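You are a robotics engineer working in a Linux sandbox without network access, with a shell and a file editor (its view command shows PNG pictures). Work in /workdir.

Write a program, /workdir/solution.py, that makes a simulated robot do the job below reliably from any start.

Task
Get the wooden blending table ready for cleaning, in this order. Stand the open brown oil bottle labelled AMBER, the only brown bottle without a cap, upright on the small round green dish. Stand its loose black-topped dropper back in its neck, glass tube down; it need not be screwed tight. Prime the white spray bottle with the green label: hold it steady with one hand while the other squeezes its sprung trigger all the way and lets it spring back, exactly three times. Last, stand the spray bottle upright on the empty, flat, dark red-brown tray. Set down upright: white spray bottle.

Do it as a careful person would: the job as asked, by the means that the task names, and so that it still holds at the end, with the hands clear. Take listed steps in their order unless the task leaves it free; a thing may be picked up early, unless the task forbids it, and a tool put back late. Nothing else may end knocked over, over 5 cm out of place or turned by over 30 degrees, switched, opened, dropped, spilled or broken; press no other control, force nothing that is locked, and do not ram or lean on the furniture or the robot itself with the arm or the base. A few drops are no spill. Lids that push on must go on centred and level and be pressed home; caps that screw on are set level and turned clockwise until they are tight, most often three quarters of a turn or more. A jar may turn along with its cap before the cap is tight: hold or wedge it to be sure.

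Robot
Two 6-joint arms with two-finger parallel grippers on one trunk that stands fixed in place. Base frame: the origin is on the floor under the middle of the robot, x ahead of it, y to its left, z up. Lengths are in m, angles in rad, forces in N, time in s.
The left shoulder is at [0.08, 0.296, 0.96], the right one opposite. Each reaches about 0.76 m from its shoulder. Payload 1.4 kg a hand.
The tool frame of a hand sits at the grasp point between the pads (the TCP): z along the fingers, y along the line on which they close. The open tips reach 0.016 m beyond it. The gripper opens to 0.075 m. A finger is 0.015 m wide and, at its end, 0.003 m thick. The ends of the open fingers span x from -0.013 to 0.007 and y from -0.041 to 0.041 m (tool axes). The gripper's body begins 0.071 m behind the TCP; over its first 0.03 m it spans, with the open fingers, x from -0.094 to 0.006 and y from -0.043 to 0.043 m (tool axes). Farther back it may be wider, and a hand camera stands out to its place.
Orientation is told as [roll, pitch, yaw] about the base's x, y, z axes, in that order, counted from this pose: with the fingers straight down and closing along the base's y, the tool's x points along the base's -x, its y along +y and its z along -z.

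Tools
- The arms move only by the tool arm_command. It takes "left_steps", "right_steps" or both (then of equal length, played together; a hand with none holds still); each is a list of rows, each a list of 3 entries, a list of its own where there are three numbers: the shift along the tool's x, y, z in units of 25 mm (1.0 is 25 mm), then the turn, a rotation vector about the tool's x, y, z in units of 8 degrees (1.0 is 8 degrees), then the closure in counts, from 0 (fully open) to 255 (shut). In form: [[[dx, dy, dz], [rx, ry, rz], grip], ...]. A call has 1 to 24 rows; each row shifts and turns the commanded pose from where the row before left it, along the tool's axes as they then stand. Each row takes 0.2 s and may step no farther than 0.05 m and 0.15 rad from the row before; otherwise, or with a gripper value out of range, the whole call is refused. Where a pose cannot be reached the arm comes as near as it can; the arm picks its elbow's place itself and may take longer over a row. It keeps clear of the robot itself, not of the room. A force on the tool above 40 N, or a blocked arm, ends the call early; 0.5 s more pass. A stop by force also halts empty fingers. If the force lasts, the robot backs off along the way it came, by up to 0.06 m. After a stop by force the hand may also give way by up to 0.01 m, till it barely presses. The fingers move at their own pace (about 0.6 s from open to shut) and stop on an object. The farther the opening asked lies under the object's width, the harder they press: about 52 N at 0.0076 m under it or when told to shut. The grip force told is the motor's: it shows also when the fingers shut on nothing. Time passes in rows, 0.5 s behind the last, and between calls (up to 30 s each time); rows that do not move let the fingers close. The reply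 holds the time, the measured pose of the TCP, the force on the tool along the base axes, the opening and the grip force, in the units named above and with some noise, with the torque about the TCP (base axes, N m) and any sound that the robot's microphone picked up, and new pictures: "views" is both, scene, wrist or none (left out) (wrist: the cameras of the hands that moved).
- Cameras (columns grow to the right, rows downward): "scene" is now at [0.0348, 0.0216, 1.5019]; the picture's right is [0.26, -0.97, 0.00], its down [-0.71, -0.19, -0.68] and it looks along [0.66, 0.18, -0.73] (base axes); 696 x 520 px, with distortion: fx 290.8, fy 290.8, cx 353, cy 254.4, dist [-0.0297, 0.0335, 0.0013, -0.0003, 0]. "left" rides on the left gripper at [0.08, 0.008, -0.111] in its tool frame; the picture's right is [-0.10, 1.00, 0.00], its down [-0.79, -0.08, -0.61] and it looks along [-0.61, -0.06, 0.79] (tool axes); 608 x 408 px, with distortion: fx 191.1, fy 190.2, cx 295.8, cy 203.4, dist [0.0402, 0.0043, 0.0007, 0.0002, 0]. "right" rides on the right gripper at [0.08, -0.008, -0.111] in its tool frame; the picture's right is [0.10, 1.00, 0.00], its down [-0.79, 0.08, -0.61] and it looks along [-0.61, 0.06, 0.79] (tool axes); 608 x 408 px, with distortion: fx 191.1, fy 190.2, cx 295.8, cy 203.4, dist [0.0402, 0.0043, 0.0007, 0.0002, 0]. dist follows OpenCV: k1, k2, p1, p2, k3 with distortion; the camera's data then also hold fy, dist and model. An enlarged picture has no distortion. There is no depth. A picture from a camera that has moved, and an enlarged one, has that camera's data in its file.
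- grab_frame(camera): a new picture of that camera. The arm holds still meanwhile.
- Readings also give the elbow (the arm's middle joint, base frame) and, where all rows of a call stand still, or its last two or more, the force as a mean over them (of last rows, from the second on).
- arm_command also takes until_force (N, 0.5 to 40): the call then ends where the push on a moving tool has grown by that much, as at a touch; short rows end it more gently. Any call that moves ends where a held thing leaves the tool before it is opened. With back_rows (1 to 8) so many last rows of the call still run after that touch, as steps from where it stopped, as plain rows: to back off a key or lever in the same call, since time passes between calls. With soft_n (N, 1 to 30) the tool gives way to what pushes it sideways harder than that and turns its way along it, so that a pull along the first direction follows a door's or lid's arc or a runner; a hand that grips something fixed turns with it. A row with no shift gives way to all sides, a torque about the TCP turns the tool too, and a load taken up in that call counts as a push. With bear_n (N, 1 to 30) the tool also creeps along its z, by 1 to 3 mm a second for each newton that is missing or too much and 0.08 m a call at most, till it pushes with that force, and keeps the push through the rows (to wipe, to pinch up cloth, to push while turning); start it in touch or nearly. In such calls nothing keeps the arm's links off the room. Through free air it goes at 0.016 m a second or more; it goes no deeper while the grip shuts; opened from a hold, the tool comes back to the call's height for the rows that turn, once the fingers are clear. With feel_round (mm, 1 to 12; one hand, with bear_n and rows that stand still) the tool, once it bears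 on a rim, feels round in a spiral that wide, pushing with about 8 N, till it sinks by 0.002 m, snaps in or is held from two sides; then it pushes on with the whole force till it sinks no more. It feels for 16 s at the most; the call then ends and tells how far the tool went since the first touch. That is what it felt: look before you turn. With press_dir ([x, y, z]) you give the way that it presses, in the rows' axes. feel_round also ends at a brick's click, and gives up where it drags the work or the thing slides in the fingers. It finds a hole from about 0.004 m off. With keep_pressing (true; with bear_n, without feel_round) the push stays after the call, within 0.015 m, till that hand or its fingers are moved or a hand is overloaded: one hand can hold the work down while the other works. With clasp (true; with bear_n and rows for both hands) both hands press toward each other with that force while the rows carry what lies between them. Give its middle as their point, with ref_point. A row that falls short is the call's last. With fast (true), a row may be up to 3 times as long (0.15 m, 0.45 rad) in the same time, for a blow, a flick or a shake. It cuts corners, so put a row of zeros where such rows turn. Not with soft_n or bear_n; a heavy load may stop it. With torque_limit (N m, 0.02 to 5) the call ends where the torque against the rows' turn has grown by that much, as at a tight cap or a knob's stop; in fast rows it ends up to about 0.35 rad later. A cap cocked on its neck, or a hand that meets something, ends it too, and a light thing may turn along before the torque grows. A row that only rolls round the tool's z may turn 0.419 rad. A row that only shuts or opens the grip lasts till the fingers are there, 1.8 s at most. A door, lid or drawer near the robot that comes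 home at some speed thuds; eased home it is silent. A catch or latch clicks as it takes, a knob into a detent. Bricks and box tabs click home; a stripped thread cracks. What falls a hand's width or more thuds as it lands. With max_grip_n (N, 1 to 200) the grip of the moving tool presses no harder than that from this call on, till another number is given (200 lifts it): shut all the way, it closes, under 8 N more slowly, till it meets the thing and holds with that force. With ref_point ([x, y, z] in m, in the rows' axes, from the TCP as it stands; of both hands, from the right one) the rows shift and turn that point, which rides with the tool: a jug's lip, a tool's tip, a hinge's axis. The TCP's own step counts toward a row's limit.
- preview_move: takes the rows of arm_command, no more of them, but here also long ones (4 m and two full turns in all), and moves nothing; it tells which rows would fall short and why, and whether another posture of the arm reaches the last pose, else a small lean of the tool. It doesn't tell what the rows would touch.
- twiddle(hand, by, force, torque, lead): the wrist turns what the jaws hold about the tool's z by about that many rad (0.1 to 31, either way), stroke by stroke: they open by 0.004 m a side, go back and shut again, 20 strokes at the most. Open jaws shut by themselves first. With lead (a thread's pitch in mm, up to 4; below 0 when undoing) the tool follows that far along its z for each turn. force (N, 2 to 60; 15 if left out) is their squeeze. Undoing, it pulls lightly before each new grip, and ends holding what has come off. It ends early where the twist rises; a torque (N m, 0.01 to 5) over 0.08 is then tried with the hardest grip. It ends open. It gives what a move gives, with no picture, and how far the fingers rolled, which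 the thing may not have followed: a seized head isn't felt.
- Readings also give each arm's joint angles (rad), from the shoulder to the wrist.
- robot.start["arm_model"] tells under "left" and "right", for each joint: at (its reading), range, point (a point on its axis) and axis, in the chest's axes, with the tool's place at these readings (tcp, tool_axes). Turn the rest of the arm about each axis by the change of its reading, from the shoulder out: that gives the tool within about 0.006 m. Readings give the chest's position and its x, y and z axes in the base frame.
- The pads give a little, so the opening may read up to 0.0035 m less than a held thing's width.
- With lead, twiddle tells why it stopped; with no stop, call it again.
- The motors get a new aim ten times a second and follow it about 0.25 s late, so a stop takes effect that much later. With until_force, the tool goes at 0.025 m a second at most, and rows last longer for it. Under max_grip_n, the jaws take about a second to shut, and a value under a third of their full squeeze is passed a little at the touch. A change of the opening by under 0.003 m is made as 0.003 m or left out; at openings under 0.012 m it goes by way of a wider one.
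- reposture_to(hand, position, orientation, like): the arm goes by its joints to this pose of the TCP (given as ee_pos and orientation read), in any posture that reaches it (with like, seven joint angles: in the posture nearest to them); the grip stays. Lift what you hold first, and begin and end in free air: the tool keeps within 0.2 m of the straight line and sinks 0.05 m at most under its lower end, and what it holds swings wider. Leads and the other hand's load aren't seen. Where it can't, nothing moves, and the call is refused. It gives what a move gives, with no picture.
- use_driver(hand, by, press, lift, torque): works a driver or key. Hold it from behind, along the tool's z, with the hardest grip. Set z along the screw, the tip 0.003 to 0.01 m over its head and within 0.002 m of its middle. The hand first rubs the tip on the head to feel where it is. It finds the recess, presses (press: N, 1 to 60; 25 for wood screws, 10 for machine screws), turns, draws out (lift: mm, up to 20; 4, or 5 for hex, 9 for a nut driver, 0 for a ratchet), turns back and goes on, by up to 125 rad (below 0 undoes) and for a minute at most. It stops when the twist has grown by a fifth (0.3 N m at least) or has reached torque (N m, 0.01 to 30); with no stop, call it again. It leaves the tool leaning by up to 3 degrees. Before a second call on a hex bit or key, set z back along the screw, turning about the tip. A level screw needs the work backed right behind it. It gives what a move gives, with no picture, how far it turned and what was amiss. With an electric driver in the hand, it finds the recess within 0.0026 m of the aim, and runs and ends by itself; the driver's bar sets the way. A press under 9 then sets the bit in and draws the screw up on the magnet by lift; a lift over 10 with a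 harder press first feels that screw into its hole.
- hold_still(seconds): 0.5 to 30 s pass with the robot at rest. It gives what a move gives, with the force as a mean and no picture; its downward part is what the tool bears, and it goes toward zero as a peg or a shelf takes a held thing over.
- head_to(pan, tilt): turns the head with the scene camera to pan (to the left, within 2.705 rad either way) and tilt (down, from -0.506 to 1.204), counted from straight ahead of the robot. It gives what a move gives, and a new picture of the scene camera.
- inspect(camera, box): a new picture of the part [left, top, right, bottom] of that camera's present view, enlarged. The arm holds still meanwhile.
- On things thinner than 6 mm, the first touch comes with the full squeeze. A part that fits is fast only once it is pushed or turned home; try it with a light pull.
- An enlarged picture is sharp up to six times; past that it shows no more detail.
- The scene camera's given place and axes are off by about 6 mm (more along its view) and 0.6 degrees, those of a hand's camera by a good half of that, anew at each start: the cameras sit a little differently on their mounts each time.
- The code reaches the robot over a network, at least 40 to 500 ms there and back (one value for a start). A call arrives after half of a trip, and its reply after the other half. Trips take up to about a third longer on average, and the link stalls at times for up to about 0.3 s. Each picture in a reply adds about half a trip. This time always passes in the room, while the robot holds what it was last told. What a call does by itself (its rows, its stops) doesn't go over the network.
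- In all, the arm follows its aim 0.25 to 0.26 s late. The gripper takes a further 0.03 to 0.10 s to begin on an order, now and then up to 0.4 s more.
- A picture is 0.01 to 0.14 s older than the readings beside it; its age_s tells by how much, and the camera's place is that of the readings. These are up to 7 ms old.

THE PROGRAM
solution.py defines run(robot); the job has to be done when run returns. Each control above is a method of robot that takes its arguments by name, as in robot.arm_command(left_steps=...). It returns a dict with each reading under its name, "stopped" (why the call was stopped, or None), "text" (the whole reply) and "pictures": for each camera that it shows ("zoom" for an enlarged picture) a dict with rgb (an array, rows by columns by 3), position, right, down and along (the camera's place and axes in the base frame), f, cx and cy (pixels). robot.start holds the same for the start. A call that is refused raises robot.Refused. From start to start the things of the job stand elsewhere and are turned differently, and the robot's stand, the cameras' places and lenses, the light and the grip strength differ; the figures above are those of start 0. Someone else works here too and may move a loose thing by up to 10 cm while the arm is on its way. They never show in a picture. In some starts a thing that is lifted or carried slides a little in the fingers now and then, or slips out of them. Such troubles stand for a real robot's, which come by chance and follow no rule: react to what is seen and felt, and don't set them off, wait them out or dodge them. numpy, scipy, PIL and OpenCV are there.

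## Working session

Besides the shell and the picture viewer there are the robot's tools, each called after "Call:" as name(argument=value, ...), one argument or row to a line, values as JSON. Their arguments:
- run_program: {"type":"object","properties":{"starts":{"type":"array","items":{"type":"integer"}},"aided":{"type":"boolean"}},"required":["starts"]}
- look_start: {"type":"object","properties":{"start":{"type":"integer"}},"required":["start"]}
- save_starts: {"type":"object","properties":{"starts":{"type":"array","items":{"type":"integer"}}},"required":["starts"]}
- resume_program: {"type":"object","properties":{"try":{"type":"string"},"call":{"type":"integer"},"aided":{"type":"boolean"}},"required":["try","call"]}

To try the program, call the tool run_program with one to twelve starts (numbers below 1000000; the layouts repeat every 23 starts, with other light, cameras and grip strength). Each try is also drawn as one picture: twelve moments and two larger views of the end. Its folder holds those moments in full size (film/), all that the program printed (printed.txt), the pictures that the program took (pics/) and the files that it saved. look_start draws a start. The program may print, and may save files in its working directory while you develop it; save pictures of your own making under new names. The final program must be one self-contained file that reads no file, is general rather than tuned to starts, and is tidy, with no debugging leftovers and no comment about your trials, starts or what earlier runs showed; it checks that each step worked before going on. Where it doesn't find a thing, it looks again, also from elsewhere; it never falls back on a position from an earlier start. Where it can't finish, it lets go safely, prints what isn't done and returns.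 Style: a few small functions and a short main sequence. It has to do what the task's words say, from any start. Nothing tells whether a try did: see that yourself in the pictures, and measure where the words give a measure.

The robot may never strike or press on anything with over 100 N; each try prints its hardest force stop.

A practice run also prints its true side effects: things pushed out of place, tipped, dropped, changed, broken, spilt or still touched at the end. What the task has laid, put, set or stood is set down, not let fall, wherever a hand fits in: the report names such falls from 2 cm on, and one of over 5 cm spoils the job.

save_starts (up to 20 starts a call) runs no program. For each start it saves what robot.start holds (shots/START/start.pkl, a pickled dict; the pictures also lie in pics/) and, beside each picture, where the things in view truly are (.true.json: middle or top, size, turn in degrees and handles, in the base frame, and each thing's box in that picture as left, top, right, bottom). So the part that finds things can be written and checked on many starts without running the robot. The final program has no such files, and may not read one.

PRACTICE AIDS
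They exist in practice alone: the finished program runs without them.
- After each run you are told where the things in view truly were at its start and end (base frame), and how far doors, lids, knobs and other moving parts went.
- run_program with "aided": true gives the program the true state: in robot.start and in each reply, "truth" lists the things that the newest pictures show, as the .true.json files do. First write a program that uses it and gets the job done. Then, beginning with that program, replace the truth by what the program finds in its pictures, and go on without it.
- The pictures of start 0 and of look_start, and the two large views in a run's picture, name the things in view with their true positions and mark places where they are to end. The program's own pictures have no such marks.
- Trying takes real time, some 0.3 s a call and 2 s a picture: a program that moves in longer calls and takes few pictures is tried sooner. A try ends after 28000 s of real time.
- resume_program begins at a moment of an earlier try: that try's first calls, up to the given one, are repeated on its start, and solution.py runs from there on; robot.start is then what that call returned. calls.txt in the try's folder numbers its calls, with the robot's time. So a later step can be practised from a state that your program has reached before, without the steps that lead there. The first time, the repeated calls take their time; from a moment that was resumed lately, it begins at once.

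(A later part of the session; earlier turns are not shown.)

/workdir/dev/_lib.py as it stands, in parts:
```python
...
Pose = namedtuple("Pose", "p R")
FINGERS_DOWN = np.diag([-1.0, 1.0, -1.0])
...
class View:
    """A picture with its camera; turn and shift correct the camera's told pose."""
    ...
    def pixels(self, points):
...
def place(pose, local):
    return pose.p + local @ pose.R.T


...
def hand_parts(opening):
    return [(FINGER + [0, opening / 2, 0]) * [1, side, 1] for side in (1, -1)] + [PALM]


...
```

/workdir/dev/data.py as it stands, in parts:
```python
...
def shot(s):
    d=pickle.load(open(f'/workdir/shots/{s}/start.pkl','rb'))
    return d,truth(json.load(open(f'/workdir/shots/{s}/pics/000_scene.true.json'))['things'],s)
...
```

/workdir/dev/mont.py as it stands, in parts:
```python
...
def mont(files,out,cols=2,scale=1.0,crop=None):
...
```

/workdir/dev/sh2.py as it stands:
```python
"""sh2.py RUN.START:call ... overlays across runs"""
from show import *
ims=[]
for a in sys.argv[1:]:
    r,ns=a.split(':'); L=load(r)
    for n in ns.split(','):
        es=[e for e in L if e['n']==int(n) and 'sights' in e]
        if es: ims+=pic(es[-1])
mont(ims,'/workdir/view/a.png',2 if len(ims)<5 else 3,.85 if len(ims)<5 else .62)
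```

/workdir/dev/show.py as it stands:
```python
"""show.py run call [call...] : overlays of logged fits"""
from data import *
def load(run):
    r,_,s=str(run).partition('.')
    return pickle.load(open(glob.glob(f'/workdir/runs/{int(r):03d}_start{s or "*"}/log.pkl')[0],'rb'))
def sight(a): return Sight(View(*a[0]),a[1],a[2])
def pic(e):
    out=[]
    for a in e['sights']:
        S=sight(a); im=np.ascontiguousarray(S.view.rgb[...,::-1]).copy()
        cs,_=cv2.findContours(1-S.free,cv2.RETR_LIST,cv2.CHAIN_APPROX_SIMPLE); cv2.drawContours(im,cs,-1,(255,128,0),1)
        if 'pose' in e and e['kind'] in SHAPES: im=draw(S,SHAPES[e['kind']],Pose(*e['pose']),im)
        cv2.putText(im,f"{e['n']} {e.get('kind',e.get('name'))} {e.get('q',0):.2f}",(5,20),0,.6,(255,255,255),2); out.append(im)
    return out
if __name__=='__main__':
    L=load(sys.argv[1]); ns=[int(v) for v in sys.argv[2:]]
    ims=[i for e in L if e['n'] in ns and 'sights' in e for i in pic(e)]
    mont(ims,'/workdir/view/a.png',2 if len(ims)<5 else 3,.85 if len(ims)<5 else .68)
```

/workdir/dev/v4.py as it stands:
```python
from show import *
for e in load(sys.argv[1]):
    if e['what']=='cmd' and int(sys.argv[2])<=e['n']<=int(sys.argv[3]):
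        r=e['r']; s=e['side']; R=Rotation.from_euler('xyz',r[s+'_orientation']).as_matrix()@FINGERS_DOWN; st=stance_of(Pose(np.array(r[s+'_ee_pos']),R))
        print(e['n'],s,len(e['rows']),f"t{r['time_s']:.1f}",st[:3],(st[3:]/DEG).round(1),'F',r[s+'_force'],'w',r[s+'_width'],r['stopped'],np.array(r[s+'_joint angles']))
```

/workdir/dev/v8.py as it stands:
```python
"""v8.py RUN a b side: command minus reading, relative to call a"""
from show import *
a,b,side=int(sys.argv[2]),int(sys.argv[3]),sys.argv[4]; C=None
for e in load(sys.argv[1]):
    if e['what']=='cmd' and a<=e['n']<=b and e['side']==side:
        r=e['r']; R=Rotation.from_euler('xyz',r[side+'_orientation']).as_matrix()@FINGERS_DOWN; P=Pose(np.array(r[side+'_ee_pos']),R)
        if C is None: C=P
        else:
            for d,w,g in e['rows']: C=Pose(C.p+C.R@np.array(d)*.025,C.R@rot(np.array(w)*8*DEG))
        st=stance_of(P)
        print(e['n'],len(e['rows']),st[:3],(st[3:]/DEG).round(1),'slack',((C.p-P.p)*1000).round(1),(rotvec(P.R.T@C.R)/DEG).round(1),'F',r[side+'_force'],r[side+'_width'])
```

View /workdir/runs/021_start8/film.png

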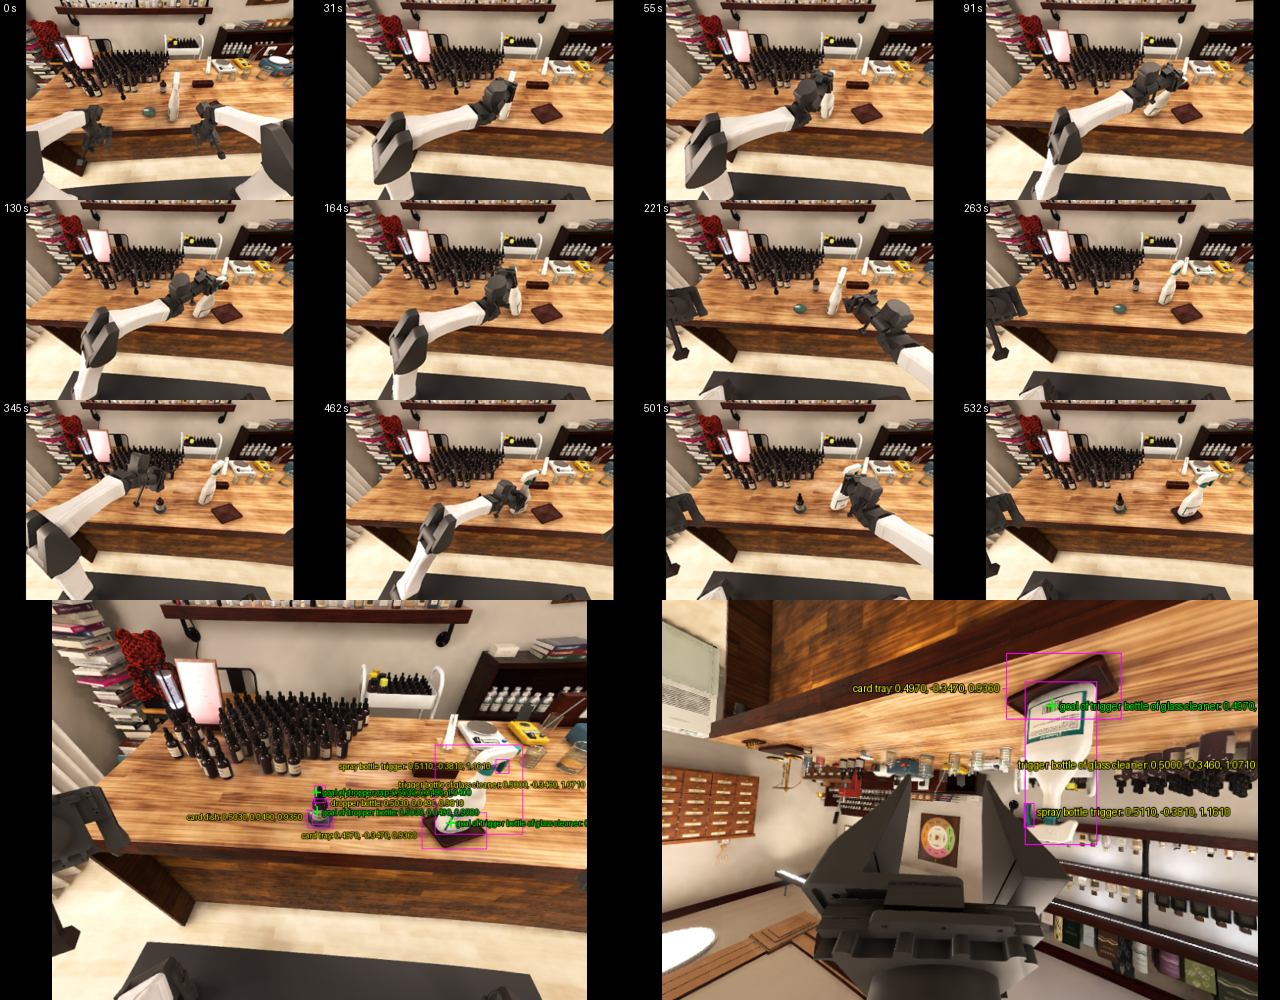

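```bash
cd /workdir && python dev/v8.py 21.8 19 62 left | cut -c1-120 | awk 'NR<3 || NR>9'; python dev/v4.py 21.8 31 32; python dev/v4.py 21.8 54 55; python dev/v8.py 21.4 205 219 right | cut -c1-120; python dev/sh2.py 21.4:204,206,209,193,196,200
```

```text
19 1 [ 0.49  -0.089  1.115] [-27.8   1.3] slack [0. 0. 0.] [0. 0. 0.] F [-2.7, 1.4, -1.4] 0.0562
20 1 [ 0.49  -0.089  1.113] [-27.8   1.7] slack [ 0.2 -0.2  1.2] [ 0.1 -0.3 -0.3] F [-3.7, 3.5, 0.3] 0.032
28 1 [ 0.49  -0.088  1.117] [-27.7   2.8] slack [-0.9  3.8 80.2] [ -1.3 -12.8  -4.2] F [-2.7, 2.7, -7.7] 0.032
29 1 [ 0.491 -0.088  1.117] [-27.6   2.8] slack [-2.   3.4 88.8] [ -1.1 -14.   -5. ] F [-2.6, 0.6, -5.1] 0.032
30 1 [ 0.491 -0.088  1.117] [-27.7   2.8] slack [-2.8  3.4 96.6] [ -1.1 -15.1  -5.7] F [-4.8, 5.7, -10.0] 0.032
31 1 [ 0.49  -0.09   1.123] [-27.8   2.2] slack [-3.3  5.1 99. ] [ -1.1 -15.7  -6. ] F [-7.0, 9.0, -11.1] 0.032
32 4 [ 0.492 -0.089  1.189] [-26.8  -7.7] slack [-5.2  6.2 63.6] [-0.1 -6.3 -3.1] F [0.3, 0.0, -1.0] 0.0242
33 2 [ 0.492 -0.089  1.19 ] [-26.8  -5.9] slack [-6.7  7.1 74.9] [-0.1 -8.1 -4. ] F [-4.8, 4.6, -5.6] 0.0242
34 2 [ 0.492 -0.089  1.19 ] [-26.8  -5.8] slack [-8.3  7.9 85.6] [ -0.2 -10.   -4.9] F [-3.1, 2.8, -4.6] 0.0242
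35 2 [ 0.493 -0.089  1.19 ] [-26.8  -5.8] slack [-10.1   8.4  95.8] [ -0.3 -11.9  -5.8] F [-2.8, 1.4, -3.9] 0.0242
36 2 [ 0.494 -0.088  1.191] [-26.5  -5.8] slack [-13.1   8.4 105.5] [ -0.  -13.8  -6.6] F [-0.9, 0.8, -2.1] 0.0242
37 2 [ 0.492 -0.09   1.192] [-26.6  -5.9] slack [-14.4   9.9 114.7] [  0.1 -15.5  -7.4] F [1.5, -0.7, -2.8] 0.0238
38 2 [ 0.493 -0.09   1.191] [-26.6  -6.1] slack [-16.3  11.9 123.9] [  0.2 -17.1  -8. ] F [-1.7, 2.6, -4.2] 0.0238
39 1 [ 0.493 -0.091  1.192] [-26.9  -6.3] slack [-18.   14.6 132.6] [  0.1 -18.5  -8.5] F [-3.0, 2.8, -5.7] 0.0238
40 1 [ 0.493 -0.091  1.192] [-26.9  -6.4] slack [-20.   17.  140.9] [  0.  -19.8  -8.9] F [-0.6, 2.8, -6.2] 0.0238
41 1 [ 0.493 -0.091  1.193] [-27.1  -6.5] slack [-22.   19.9 148.7] [ -0.1 -21.   -8.6] F [-5.3, 6.2, -9.6] 0.0238
42 1 [ 0.493 -0.092  1.193] [-27.   -6.8] slack [-24.2  23.9 156.3] [ -0.4 -21.9  -8.9] F [-3.2, 4.3, -8.3] 0.0238
43 1 [ 0.493 -0.092  1.196] [-27.   -7.3] slack [-26.6  27.3 161. ] [ -0.6 -22.3  -9. ] F [-2.2, 3.0, -10.0] 0.0238
44 5 [ 0.49  -0.087  1.193] [-26.6 -13.7] slack [-21.4  20.5 118.4] [ -0.4 -16.3  -7.9] F [2.7, -3.4, -0.6] 0.0238
45 5 [ 0.487 -0.082  1.192] [-26.5 -15.2] slack [-13.1   8.9  78.4] [ 0.3 -8.7 -6. ] F [4.1, -4.8, 2.0] 0.0238
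46 5 [ 0.488 -0.082  1.191] [-26.8 -14.5] slack [-5.8 -2.4 40.1] [ 0.7 -1.9 -3.8] F [1.7, 0.0, -1.4] 0.0238
47 5 [ 0.49  -0.086  1.189] [-27.  -12.9] slack [ -0.8 -10.4   3.8] [ 0.9  3.3 -1.7] F [-1.1, 4.1, 4.0] 0.0238
48 4 [ 0.494 -0.089  1.187] [-26.9 -12.5] slack [ -0.4 -14.6 -31.3] [1.1 8.1 0.1] F [-2.0, 4.5, 6.8] 0.0238
49 7 [ 0.492 -0.127  1.186] [-35.4  -9.9] slack [ -4.3 -16.9 -38.3] [ 4.2  9.6 -0.7] F [-3.3, 5.5, 7.7] 0.0238
50 7 [ 0.491 -0.167  1.185] [-49.9  -5.9] slack [-15.5 -18.7 -56.6] [ 5.8 12.2 -6.4] F [-3.0, 5.8, 7.8] 0.0242
51 8 [ 0.479 -0.207  1.177] [-62.8  -3.3] slack [-25.4 -14.2 -79.1] [  5.6  16.7 -12.9] F [-0.2, 3.1, 10.6] 0.0254
54 6 [ 0.471 -0.214  1.172] [-64.9  -5.8] slack [ -28.9   -7.3 -123.1] [  4.   24.1 -19.5] F [-0.7, 2.2, 13.7] 0.0261
55 6 [ 0.478 -0.212  1.183] [-63.9  -9. ] slack [ -39.8   -1.8 -177.6] [  2.3  34.7 -26.1] F [-3.6, 3.9, 0.4] 0.0261
56 2 [ 0.479 -0.211  1.185] [-64.1  -6.3] slack [ -34.    -6.7 -171.4] [  2.6  32.  -25.4] F [-5.4, 8.1, -4.6] 0.0257
57 2 [ 0.48  -0.21   1.186] [-63.9  -6.8] slack [ -30.1  -11.2 -164.3] [  2.1  29.9 -24.6] F [2.7, -2.9, 1.4] 0.0257
58 2 [ 0.48  -0.211  1.186] [-63.6  -7.3] slack [ -27.2  -15.2 -156.7] [  2.1  28.1 -23.9] F [1.1, 0.5, 2.4] 0.0257
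59 2 [ 0.48  -0.212  1.186] [-63.9  -8. ] slack [ -24.   -17.8 -149.1] [  1.8  27.  -23.3] F [-2.8, 4.2, -2.1] 0.0257
60 1 [ 0.48  -0.213  1.187] [-64.   -8.1] slack [ -20.3  -19.8 -141.2] [  1.9  25.9 -22.6] F [-5.3, 7.7, -5.2] 0.0257
61 1 [ 0.479 -0.213  1.187] [-64.2  -7.9] slack [ -16.4  -21.  -134.2] [  1.8  24.8 -21.8] F [-8.4, 10.9, -8.4] 0.0257
62 1 [ 0.479 -0.214  1.188] [-64.2  -7.8] slack [ -12.9  -21.8 -127.9] [  1.7  23.6 -20.9] F [-2.1, 3.0, -2.1] 0.0257
31 left 1 t38.3 [ 0.49  -0.09   1.123] [-27.8   2.2] F [-7.0, 9.0, -11.1] w 0.032 None [ 0.841  0.312  0.     1.637 -0.337  1.93  -0.056]
32 left 4 t39.6 [ 0.492 -0.089  1.189] [-26.8  -7.7] F [0.3, 0.0, -1.0] w 0.0242 stopped in row 2 (left hand): the held thing left the tool; the commanded pose is now the measured one [ 0.841  0.284  0.     1.581 -0.436  1.937 -0.066]
54 left 6 t66.2 [ 0.471 -0.214  1.172] [-64.9  -5.8] F [-0.7, 2.2, 13.7] w 0.0261 None [ 0.822  0.593  0.     1.171 -0.3    1.246 -0.122]
55 left 6 t68.6 [ 0.478 -0.212  1.183] [-63.9  -9. ] F [-3.6, 3.9, 0.4] w 0.0261 stopped in row 6 (left hand): the arm was blocked; the commanded pose is now the measured one [ 0.812  0.602  0.     1.168 -0.365  1.248 -0.099]
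207 2 [ 0.384 -0.212  1.134] [29.7  9.2] slack [0. 0. 0.] [0. 0. 0.] F [1.9, 1.2, 3.9] 0.075
210 7 [ 0.433 -0.184  1.128] [29.5 10.5] slack [8.7 3.5 6.8] [ 0.8 -1.3 -0.4] F [-7.4, -5.1, 1.1] 0.075
211 2 [ 0.439 -0.18   1.128] [29.1 10.5] slack [11.1  2.7 13. ] [ 1.1 -2.5 -0.9] F [-7.3, -3.1, -2.0] 0.075
212 1 [ 0.441 -0.179  1.129] [29.2 10.5] slack [12.4  0.7 18.6] [ 1.5 -3.8 -1.4] F [-6.0, -5.5, -0.1] 0.075
213 1 [ 0.441 -0.181  1.129] [29.1 10.6] slack [13.1  0.5 24.3] [ 1.8 -5.  -1.8] F [-8.9, -2.9, -4.0] 0.075
214 1 [ 0.441 -0.18   1.129] [29.1 10.4] slack [13.8 -0.9 29.5] [ 2.1 -6.2 -2.2] F [-4.9, -4.2, 1.1] 0.075
215 1 [ 0.431 -0.158  1.133] [34.3  9.7] slack [ 23.7 -22.3  26.2] [ 7.5 -5.5 -3.5] F [-8.4, 2.2, -1.8] 0.0034
217 1 [ 0.444 -0.175  1.144] [29.1  7.1] slack [10.3 -5.8 14.8] [ 2.1 -2.8 -2.1] F [-5.4, 0.3, -3.2] 0.0745
219 11 [ 0.37  -0.228  1.196] [27.   4.6] slack [-1.8  0.8  6.5] [-0.1 -0.4 -0.9] F [0.6, 1.7, -1.0] 0.0745
```

View /workdir/view/a.png

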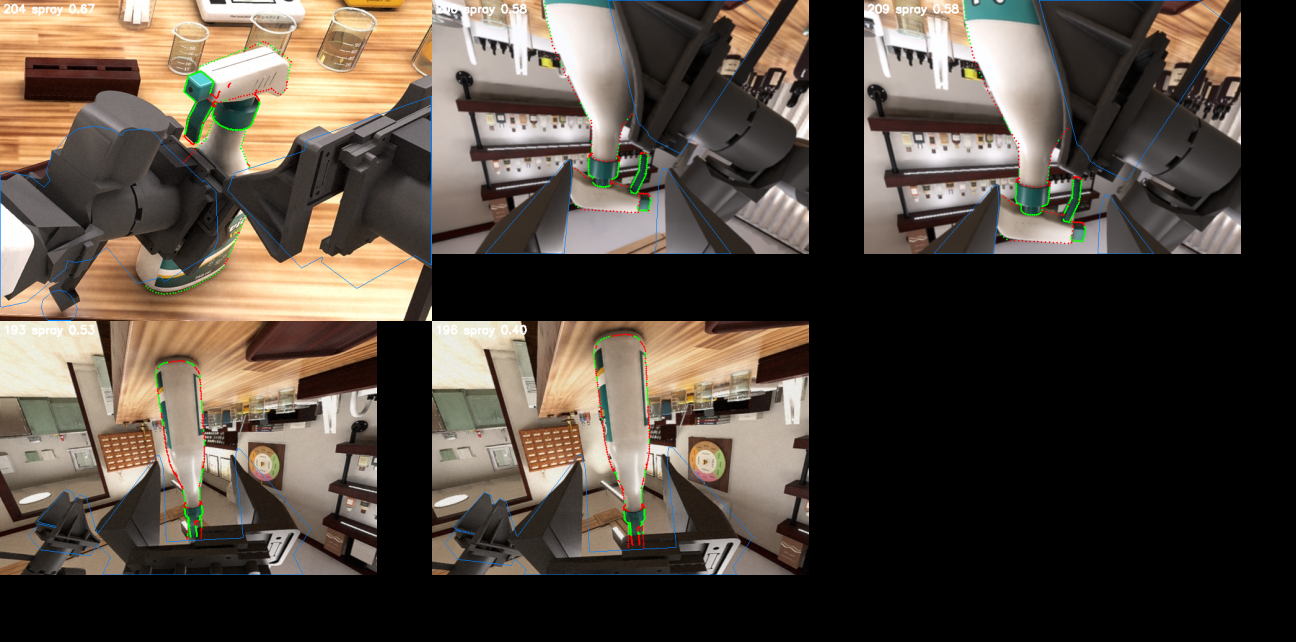

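```bash
cd /workdir && ls runs/021_start4/pics | grep -E "^(20[0-9]|21[0-9]|25[0-9]|26[0-2])" | grep png | tr '\n' ' '; ls runs/021_start4/pics | tail -3; ls runs/021_start4/film; cat dev/mont.py | head -20
```

```text
206_left.png 207_zoom.png 208_zoom.png 212_scene.png 213_zoom.png 214_zoom.png 215_zoom.png 216_zoom.png 217_zoom.png 251_right.png 259_scene.png 260_zoom.png 261_zoom.png 262_zoom.png 448_zoom.png
449_zoom.json
449_zoom.png
00_0s.png
01_36s.png
02_58s.png
03_95s.png
04_133s.png
05_184s.png
06_230s.png
07_315s.png
08_415s.png
09_518s.png
10_566s.png
11_616s.png
import sys,cv2,numpy as np
def mont(files,out,cols=2,scale=1.0,crop=None):
    ims=[]
    for f in files:
        im=cv2.imread(f) if isinstance(f,str) else f
        if crop: im=im[crop[1]:crop[3],crop[0]:crop[2]]
        im=cv2.resize(im,None,fx=scale,fy=scale,interpolation=cv2.INTER_CUBIC if scale>1 else cv2.INTER_AREA)
        ims.append(im)
    h=max(i.shape[0] for i in ims); w=max(i.shape[1] for i in ims)
    rows=(len(ims)+cols-1)//cols
    M=np.zeros((rows*h,cols*w,3),np.uint8)
    for k,i in enumerate(ims):
        M[k//cols*h:k//cols*h+i.shape[0],k%cols*w:k%cols*w+i.shape[1]]=i
    cv2.imwrite(out,M)
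if __name__=='__main__':
    mont(sys.argv[4:],sys.argv[1],int(sys.argv[2]),float(sys.argv[3]))
```

```bash
cd /workdir/runs/021_start4 && ls pics | grep png | awk -F_ '$1>217 && $1<305' | tr '\n' ' '; grep -n "grab_frame" calls.txt | tail -22 | tr '\n' ';'
```

```text
221_zoom.png 222_left.png 224_zoom.png 226_left.png 227_zoom.png 236_zoom.png 237_right.png 238_zoom.png 240_right.png 241_zoom.png 249_right.png 251_right.png 259_scene.png 260_zoom.png 261_zoom.png 262_zoom.png 263_zoom.png 264_zoom.png 268_zoom.png 269_left.png 270_zoom.png 274_left.png 275_zoom.png 282_zoom.png 283_right.png 284_zoom.png 287_right.png 288_zoom.png 295_right.png 297_right.png 248:248 357.6 s grab_frame;251:251 360.7 s grab_frame;259:259 370.9 s grab_frame;261:261 373.2 s grab_frame;278:278 406.9 s grab_frame;281:281 410.0 s grab_frame;291:291 427.6 s grab_frame;294:294 430.4 s grab_frame;302:302 441.1 s grab_frame;304:304 448.0 s grab_frame;322:322 482.7 s grab_frame;327:327 491.9 s grab_frame;334:334 503.9 s grab_frame;339:339 513.1 s grab_frame;351:351 529.5 s grab_frame;356:356 538.4 s grab_frame;363:363 550.2 s grab_frame;368:368 559.2 s grab_frame;381:381 576.6 s grab_frame;386:386 585.7 s grab_frame;392:392 596.0 s grab_frame;396:396 603.6 s grab_frame;
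```

```bash
cd /workdir/runs/021_start4/pics && python /workdir/dev/mont.py /workdir/view/a.png 2 1.1 240_right.png 249_right.png 251_right.png 295_right.png; cd /workdir; python dev/v8.py 21.4 194 200 left | cut -c1-120;  python dev/v8.py 21.4 250 262 right | cut -c1-120
```

```text
194 3 [ 0.398 -0.117  1.069] [-61.7  16.4] slack [0. 0. 0.] [0. 0. 0.] F [0.0, 1.0, -1.3] 0.075
197 11 [ 0.444 -0.198  1.027] [-60.5  15.9] slack [-0.3 -0.1 -6.3] [ 0.3  0.5 -0.3] F [-6.0, 8.4, -1.2] 0.075
198 1 [ 0.445 -0.198  1.024] [-60.5  16.1] slack [-0.5  0.4 -9. ] [ 0.5  0.8 -0.1] F [0.0, 0.8, 0.5] 0.075
199 1 [ 0.444 -0.198  1.022] [-60.5  16.3] slack [-0.1  1.2 -9.7] [0.6 0.8 0.1] F [-0.5, 1.4, 1.3] 0.075
200 1 [ 0.446 -0.197  1.021] [-60.2  16.3] slack [-2.  -0.  -9.2] [ 1.   0.8 -0.1] F [0.1, 0.8, 1.4] 0.0563
250 1 [ 0.391 -0.223  1.132] [34.5  9.7] slack [0. 0. 0.] [0. 0. 0.] F [3.8, -2.1, 4.7] 0.0745
253 7 [ 0.437 -0.188  1.129] [34.7 10.4] slack [7.4 2.5 4.5] [ 0.6 -1.1 -0.4] F [-8.1, -5.4, -3.1] 0.0745
254 1 [ 0.442 -0.184  1.129] [34.7 10.1] slack [9.7 1.5 8.8] [ 1.1 -1.8 -0.8] F [-8.7, -5.5, -1.5] 0.0745
255 1 [ 0.443 -0.184  1.129] [34.7 10.1] slack [11.7  0.6 13.1] [ 1.6 -2.6 -1.1] F [-9.0, -4.3, -3.3] 0.0748
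256 1 [ 0.443 -0.184  1.129] [34.6 10.1] slack [12.9 -0.6 17.3] [ 2.  -3.3 -1.5] F [-7.2, -4.4, -0.2] 0.0748
257 1 [ 0.444 -0.183  1.13 ] [34.5 10.1] slack [13.6 -1.9 21.4] [ 2.3 -4.1 -1.8] F [-9.5, -5.2, -4.4] 0.0748
258 1 [ 0.434 -0.165  1.134] [39.1  9.4] slack [ 23.4 -20.7  16.8] [ 7.  -3.4 -2.9] F [-9.2, 1.9, -1.9] 0.0036
260 1 [ 0.452 -0.183  1.145] [33.2  7.2] slack [ 5.6 -1.9  6.5] [ 0.8 -1.2 -0.9] F [-2.8, -0.1, -1.1] 0.075
262 11 [ 0.375 -0.236  1.191] [32.6  6.1] slack [-1.6 -0.8  4.5] [ 0.1 -0.1 -0.5] F [-0.1, 0.8, -3.4] 0.075
```

View /workdir/view/a.png

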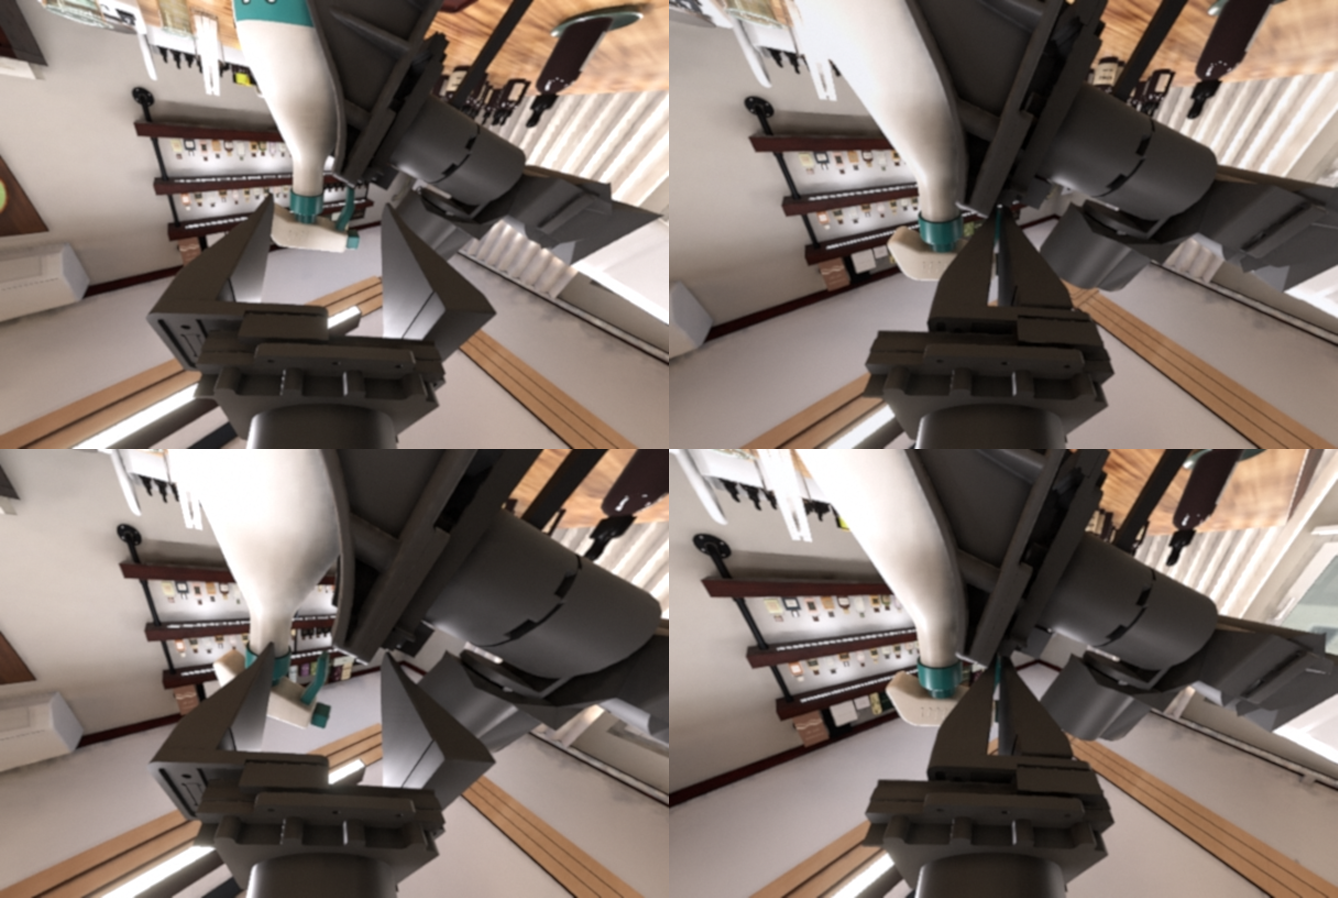

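```bash
cd /workdir && grep -E "HAND left|shut left" runs/021_start4/log.txt | head -12; cat > dev/big.py <<'E'
from show import *
ims=[]
for a in sys.argv[1:]:
    r,ns=a.split(':'); L=load(r)
    for n in ns.split(','):
        ims+=pic([e for e in L if e['n']==int(n) and 'sights' in e][-1])
mont(ims,'/workdir/view/a.png',2,1.15)
E
python dev/big.py 21.4:204,209,196 19:73
```

```text
#18 t25 HAND left shift [ -0.3   7.9 -14. ] turn [-0.3  2.3  0.6]
#24 t37 shut left 0.0561 44.0 shift [  1.7   9.2 -13.4] turn [-0.5  2.3  0.5]
#69 t104 HAND left shift [  3.9   9.2 -10.5] turn [ 0.1  2.9 -1.9]
#79 t122 shut left 0.0418 16.2 shift [ 5.8  9.5 -6.6] turn [ 0.   3.7 -2. ]
#90 t135 HAND left shift [ -0.1   6.  -15.9] turn [-0.3  0.6 -1.4]
#114 t166 HAND left shift [ 2.1 -1.9 -2.1] turn [ 0.3  3.7 -2.4]
#124 t184 shut left 0.0254 16.4 shift [ 3.2 -1.4 -7. ] turn [ 0.4  3.2 -2.6]
#135 t199 HAND left shift [ 7.8  5.3 -9.5] turn [ 0.3  2.8 -2.7]
#193 t265 HAND left shift [ 13.6  20.6 -13.1] turn [-0.   3.6 -2.5]
#200 t279 shut left 0.0563 43.9 shift [ 13.8  20.2 -13.3] turn [ 0.   3.6 -2.4]
#236 t336 HAND left shift [ 16.4  15.4 -13.9] turn [ 0.   3.7 -1.8]
#243 t349 shut left 0.0563 43.5 shift [ 17.4  17.2 -13.9] turn [-0.2  3.8 -1.7]Traceback (most recent call last):
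  File "/workdir/dev/big.py", line 6, in <module>
    ims+=pic([e for e in L if e['n']==int(n) and 'sights' in e][-1])
             ~~~~~~~~~~~~~~~~~~~~~~~~~~~~~~~~~~~~~~~~~~~~~~~~~~^^^^
IndexError: list index out of range
```

```bash
cd /workdir && python dev/big.py 21.4:204,209,196 19:71
```

```text
(no output)
```

View /workdir/view/a.png

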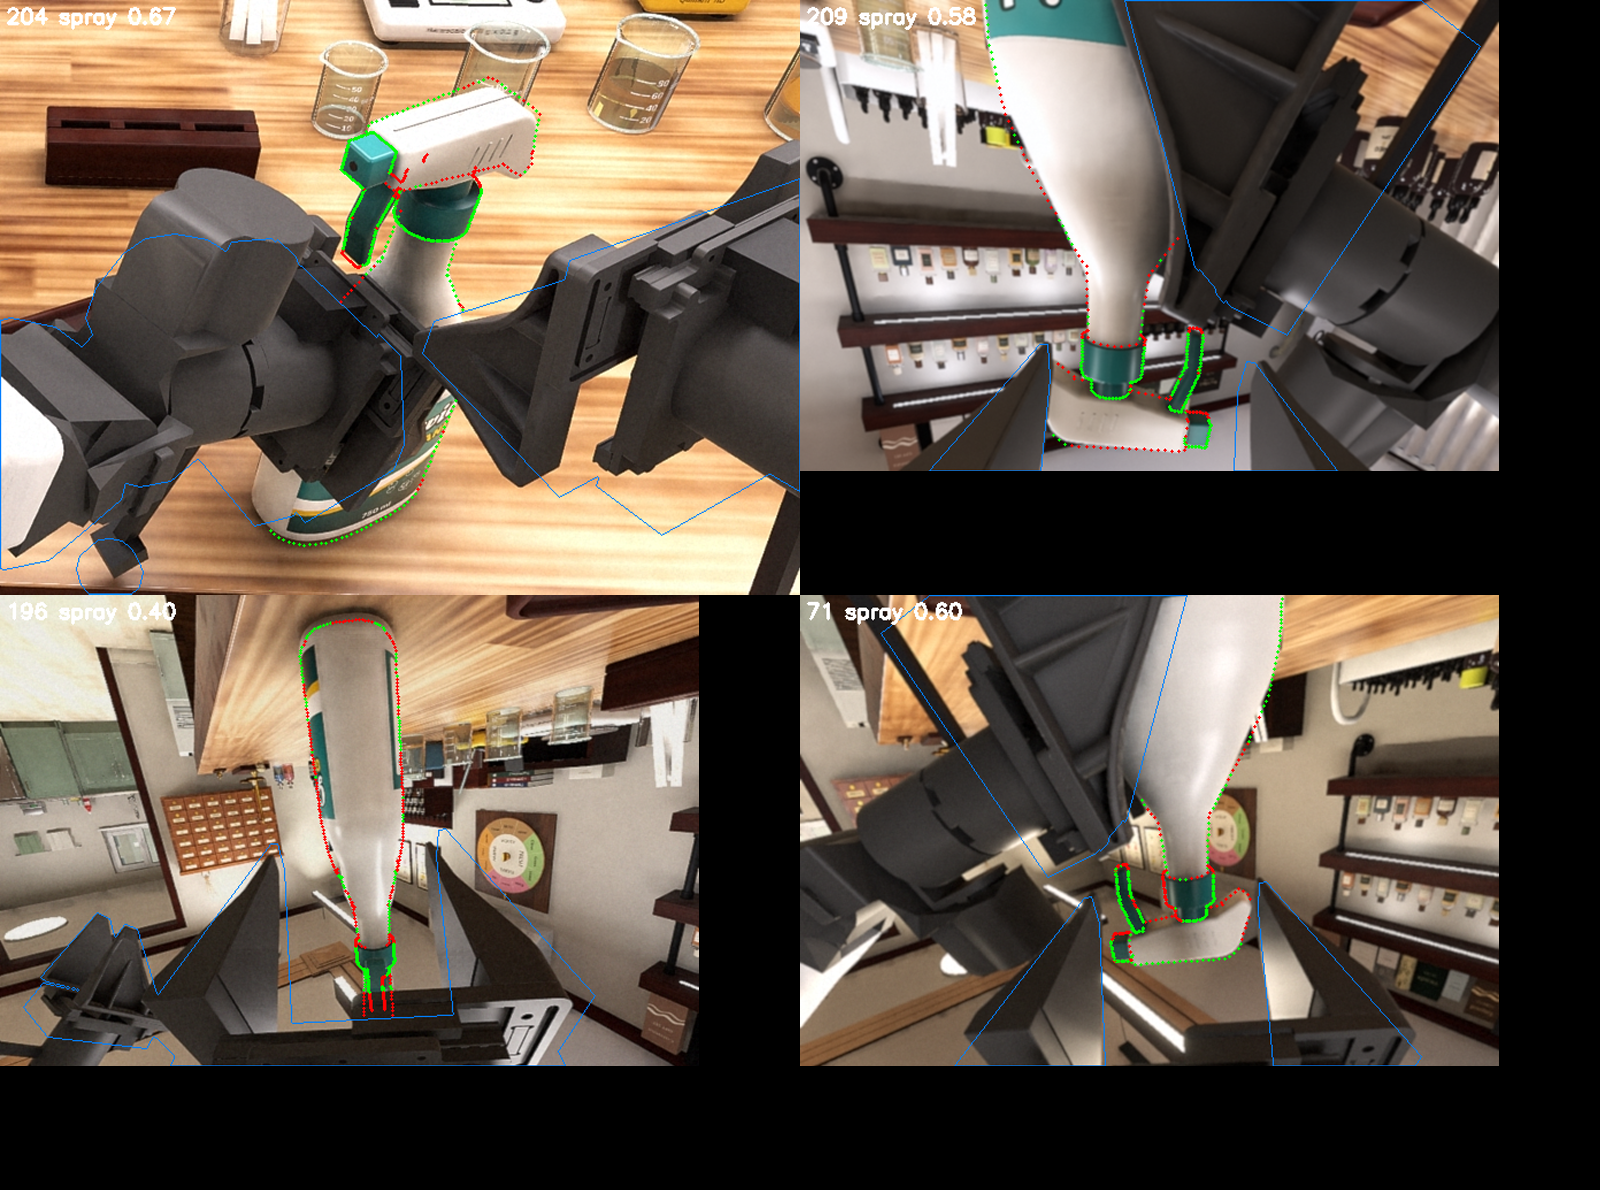

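```bash
cd /workdir
cat > dev/f1.py <<'E'
from data import *
ims=[]
for s in (0,4,8,11,15,19):
    d,_=shot(s)
    for side in ('left','right'):
        P=d['pictures'][side]; V=View(P)
        R=Rotation.from_euler('xyz',d[side+'_orientation']).as_matrix()@FINGERS_DOWN; H=Pose(np.array(d[side+'_ee_pos']),R)
        if s<9: print(s,side,((V.position-H.p)@R*1000).round(1),(V.axes[2]@R).round(3),V.focal.round(1),V.centre.round(1))
        im=np.ascontiguousarray(V.rgb[...,::-1]).copy()
        for part in hand_parts(d[side+'_width'])[:2]:
            cv2.polylines(im,[cv2.convexHull(V.pixels(place(H,part)).astype(np.int32))],True,(255,128,0),1)
        ims.append(im[130:,90:520])
mont(ims,'/workdir/view/a.png',4,.9)
E
python dev/f1.py
```

```text
0 left [  80.2    7.8 -110.5] [-0.609 -0.061  0.791] [191.1 190.2] [295.8 203.4]
0 right [  80.1   -8.4 -110.1] [-0.609  0.06   0.791] [191.1 190.2] [295.8 203.4]
4 left [  79.4    7.4 -109.5] [-0.61  -0.057  0.79 ] [191.1 190.2] [295.8 203.4]
4 right [  79.9   -7.8 -109.9] [-0.61   0.061  0.79 ] [191.1 190.2] [295.8 203.4]
8 left [  80.3    8.  -110.4] [-0.609 -0.06   0.791] [191.1 190.2] [295.8 203.4]
8 right [  80.    -7.9 -110.3] [-0.609  0.059  0.791] [191.1 190.2] [295.8 203.4]
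```

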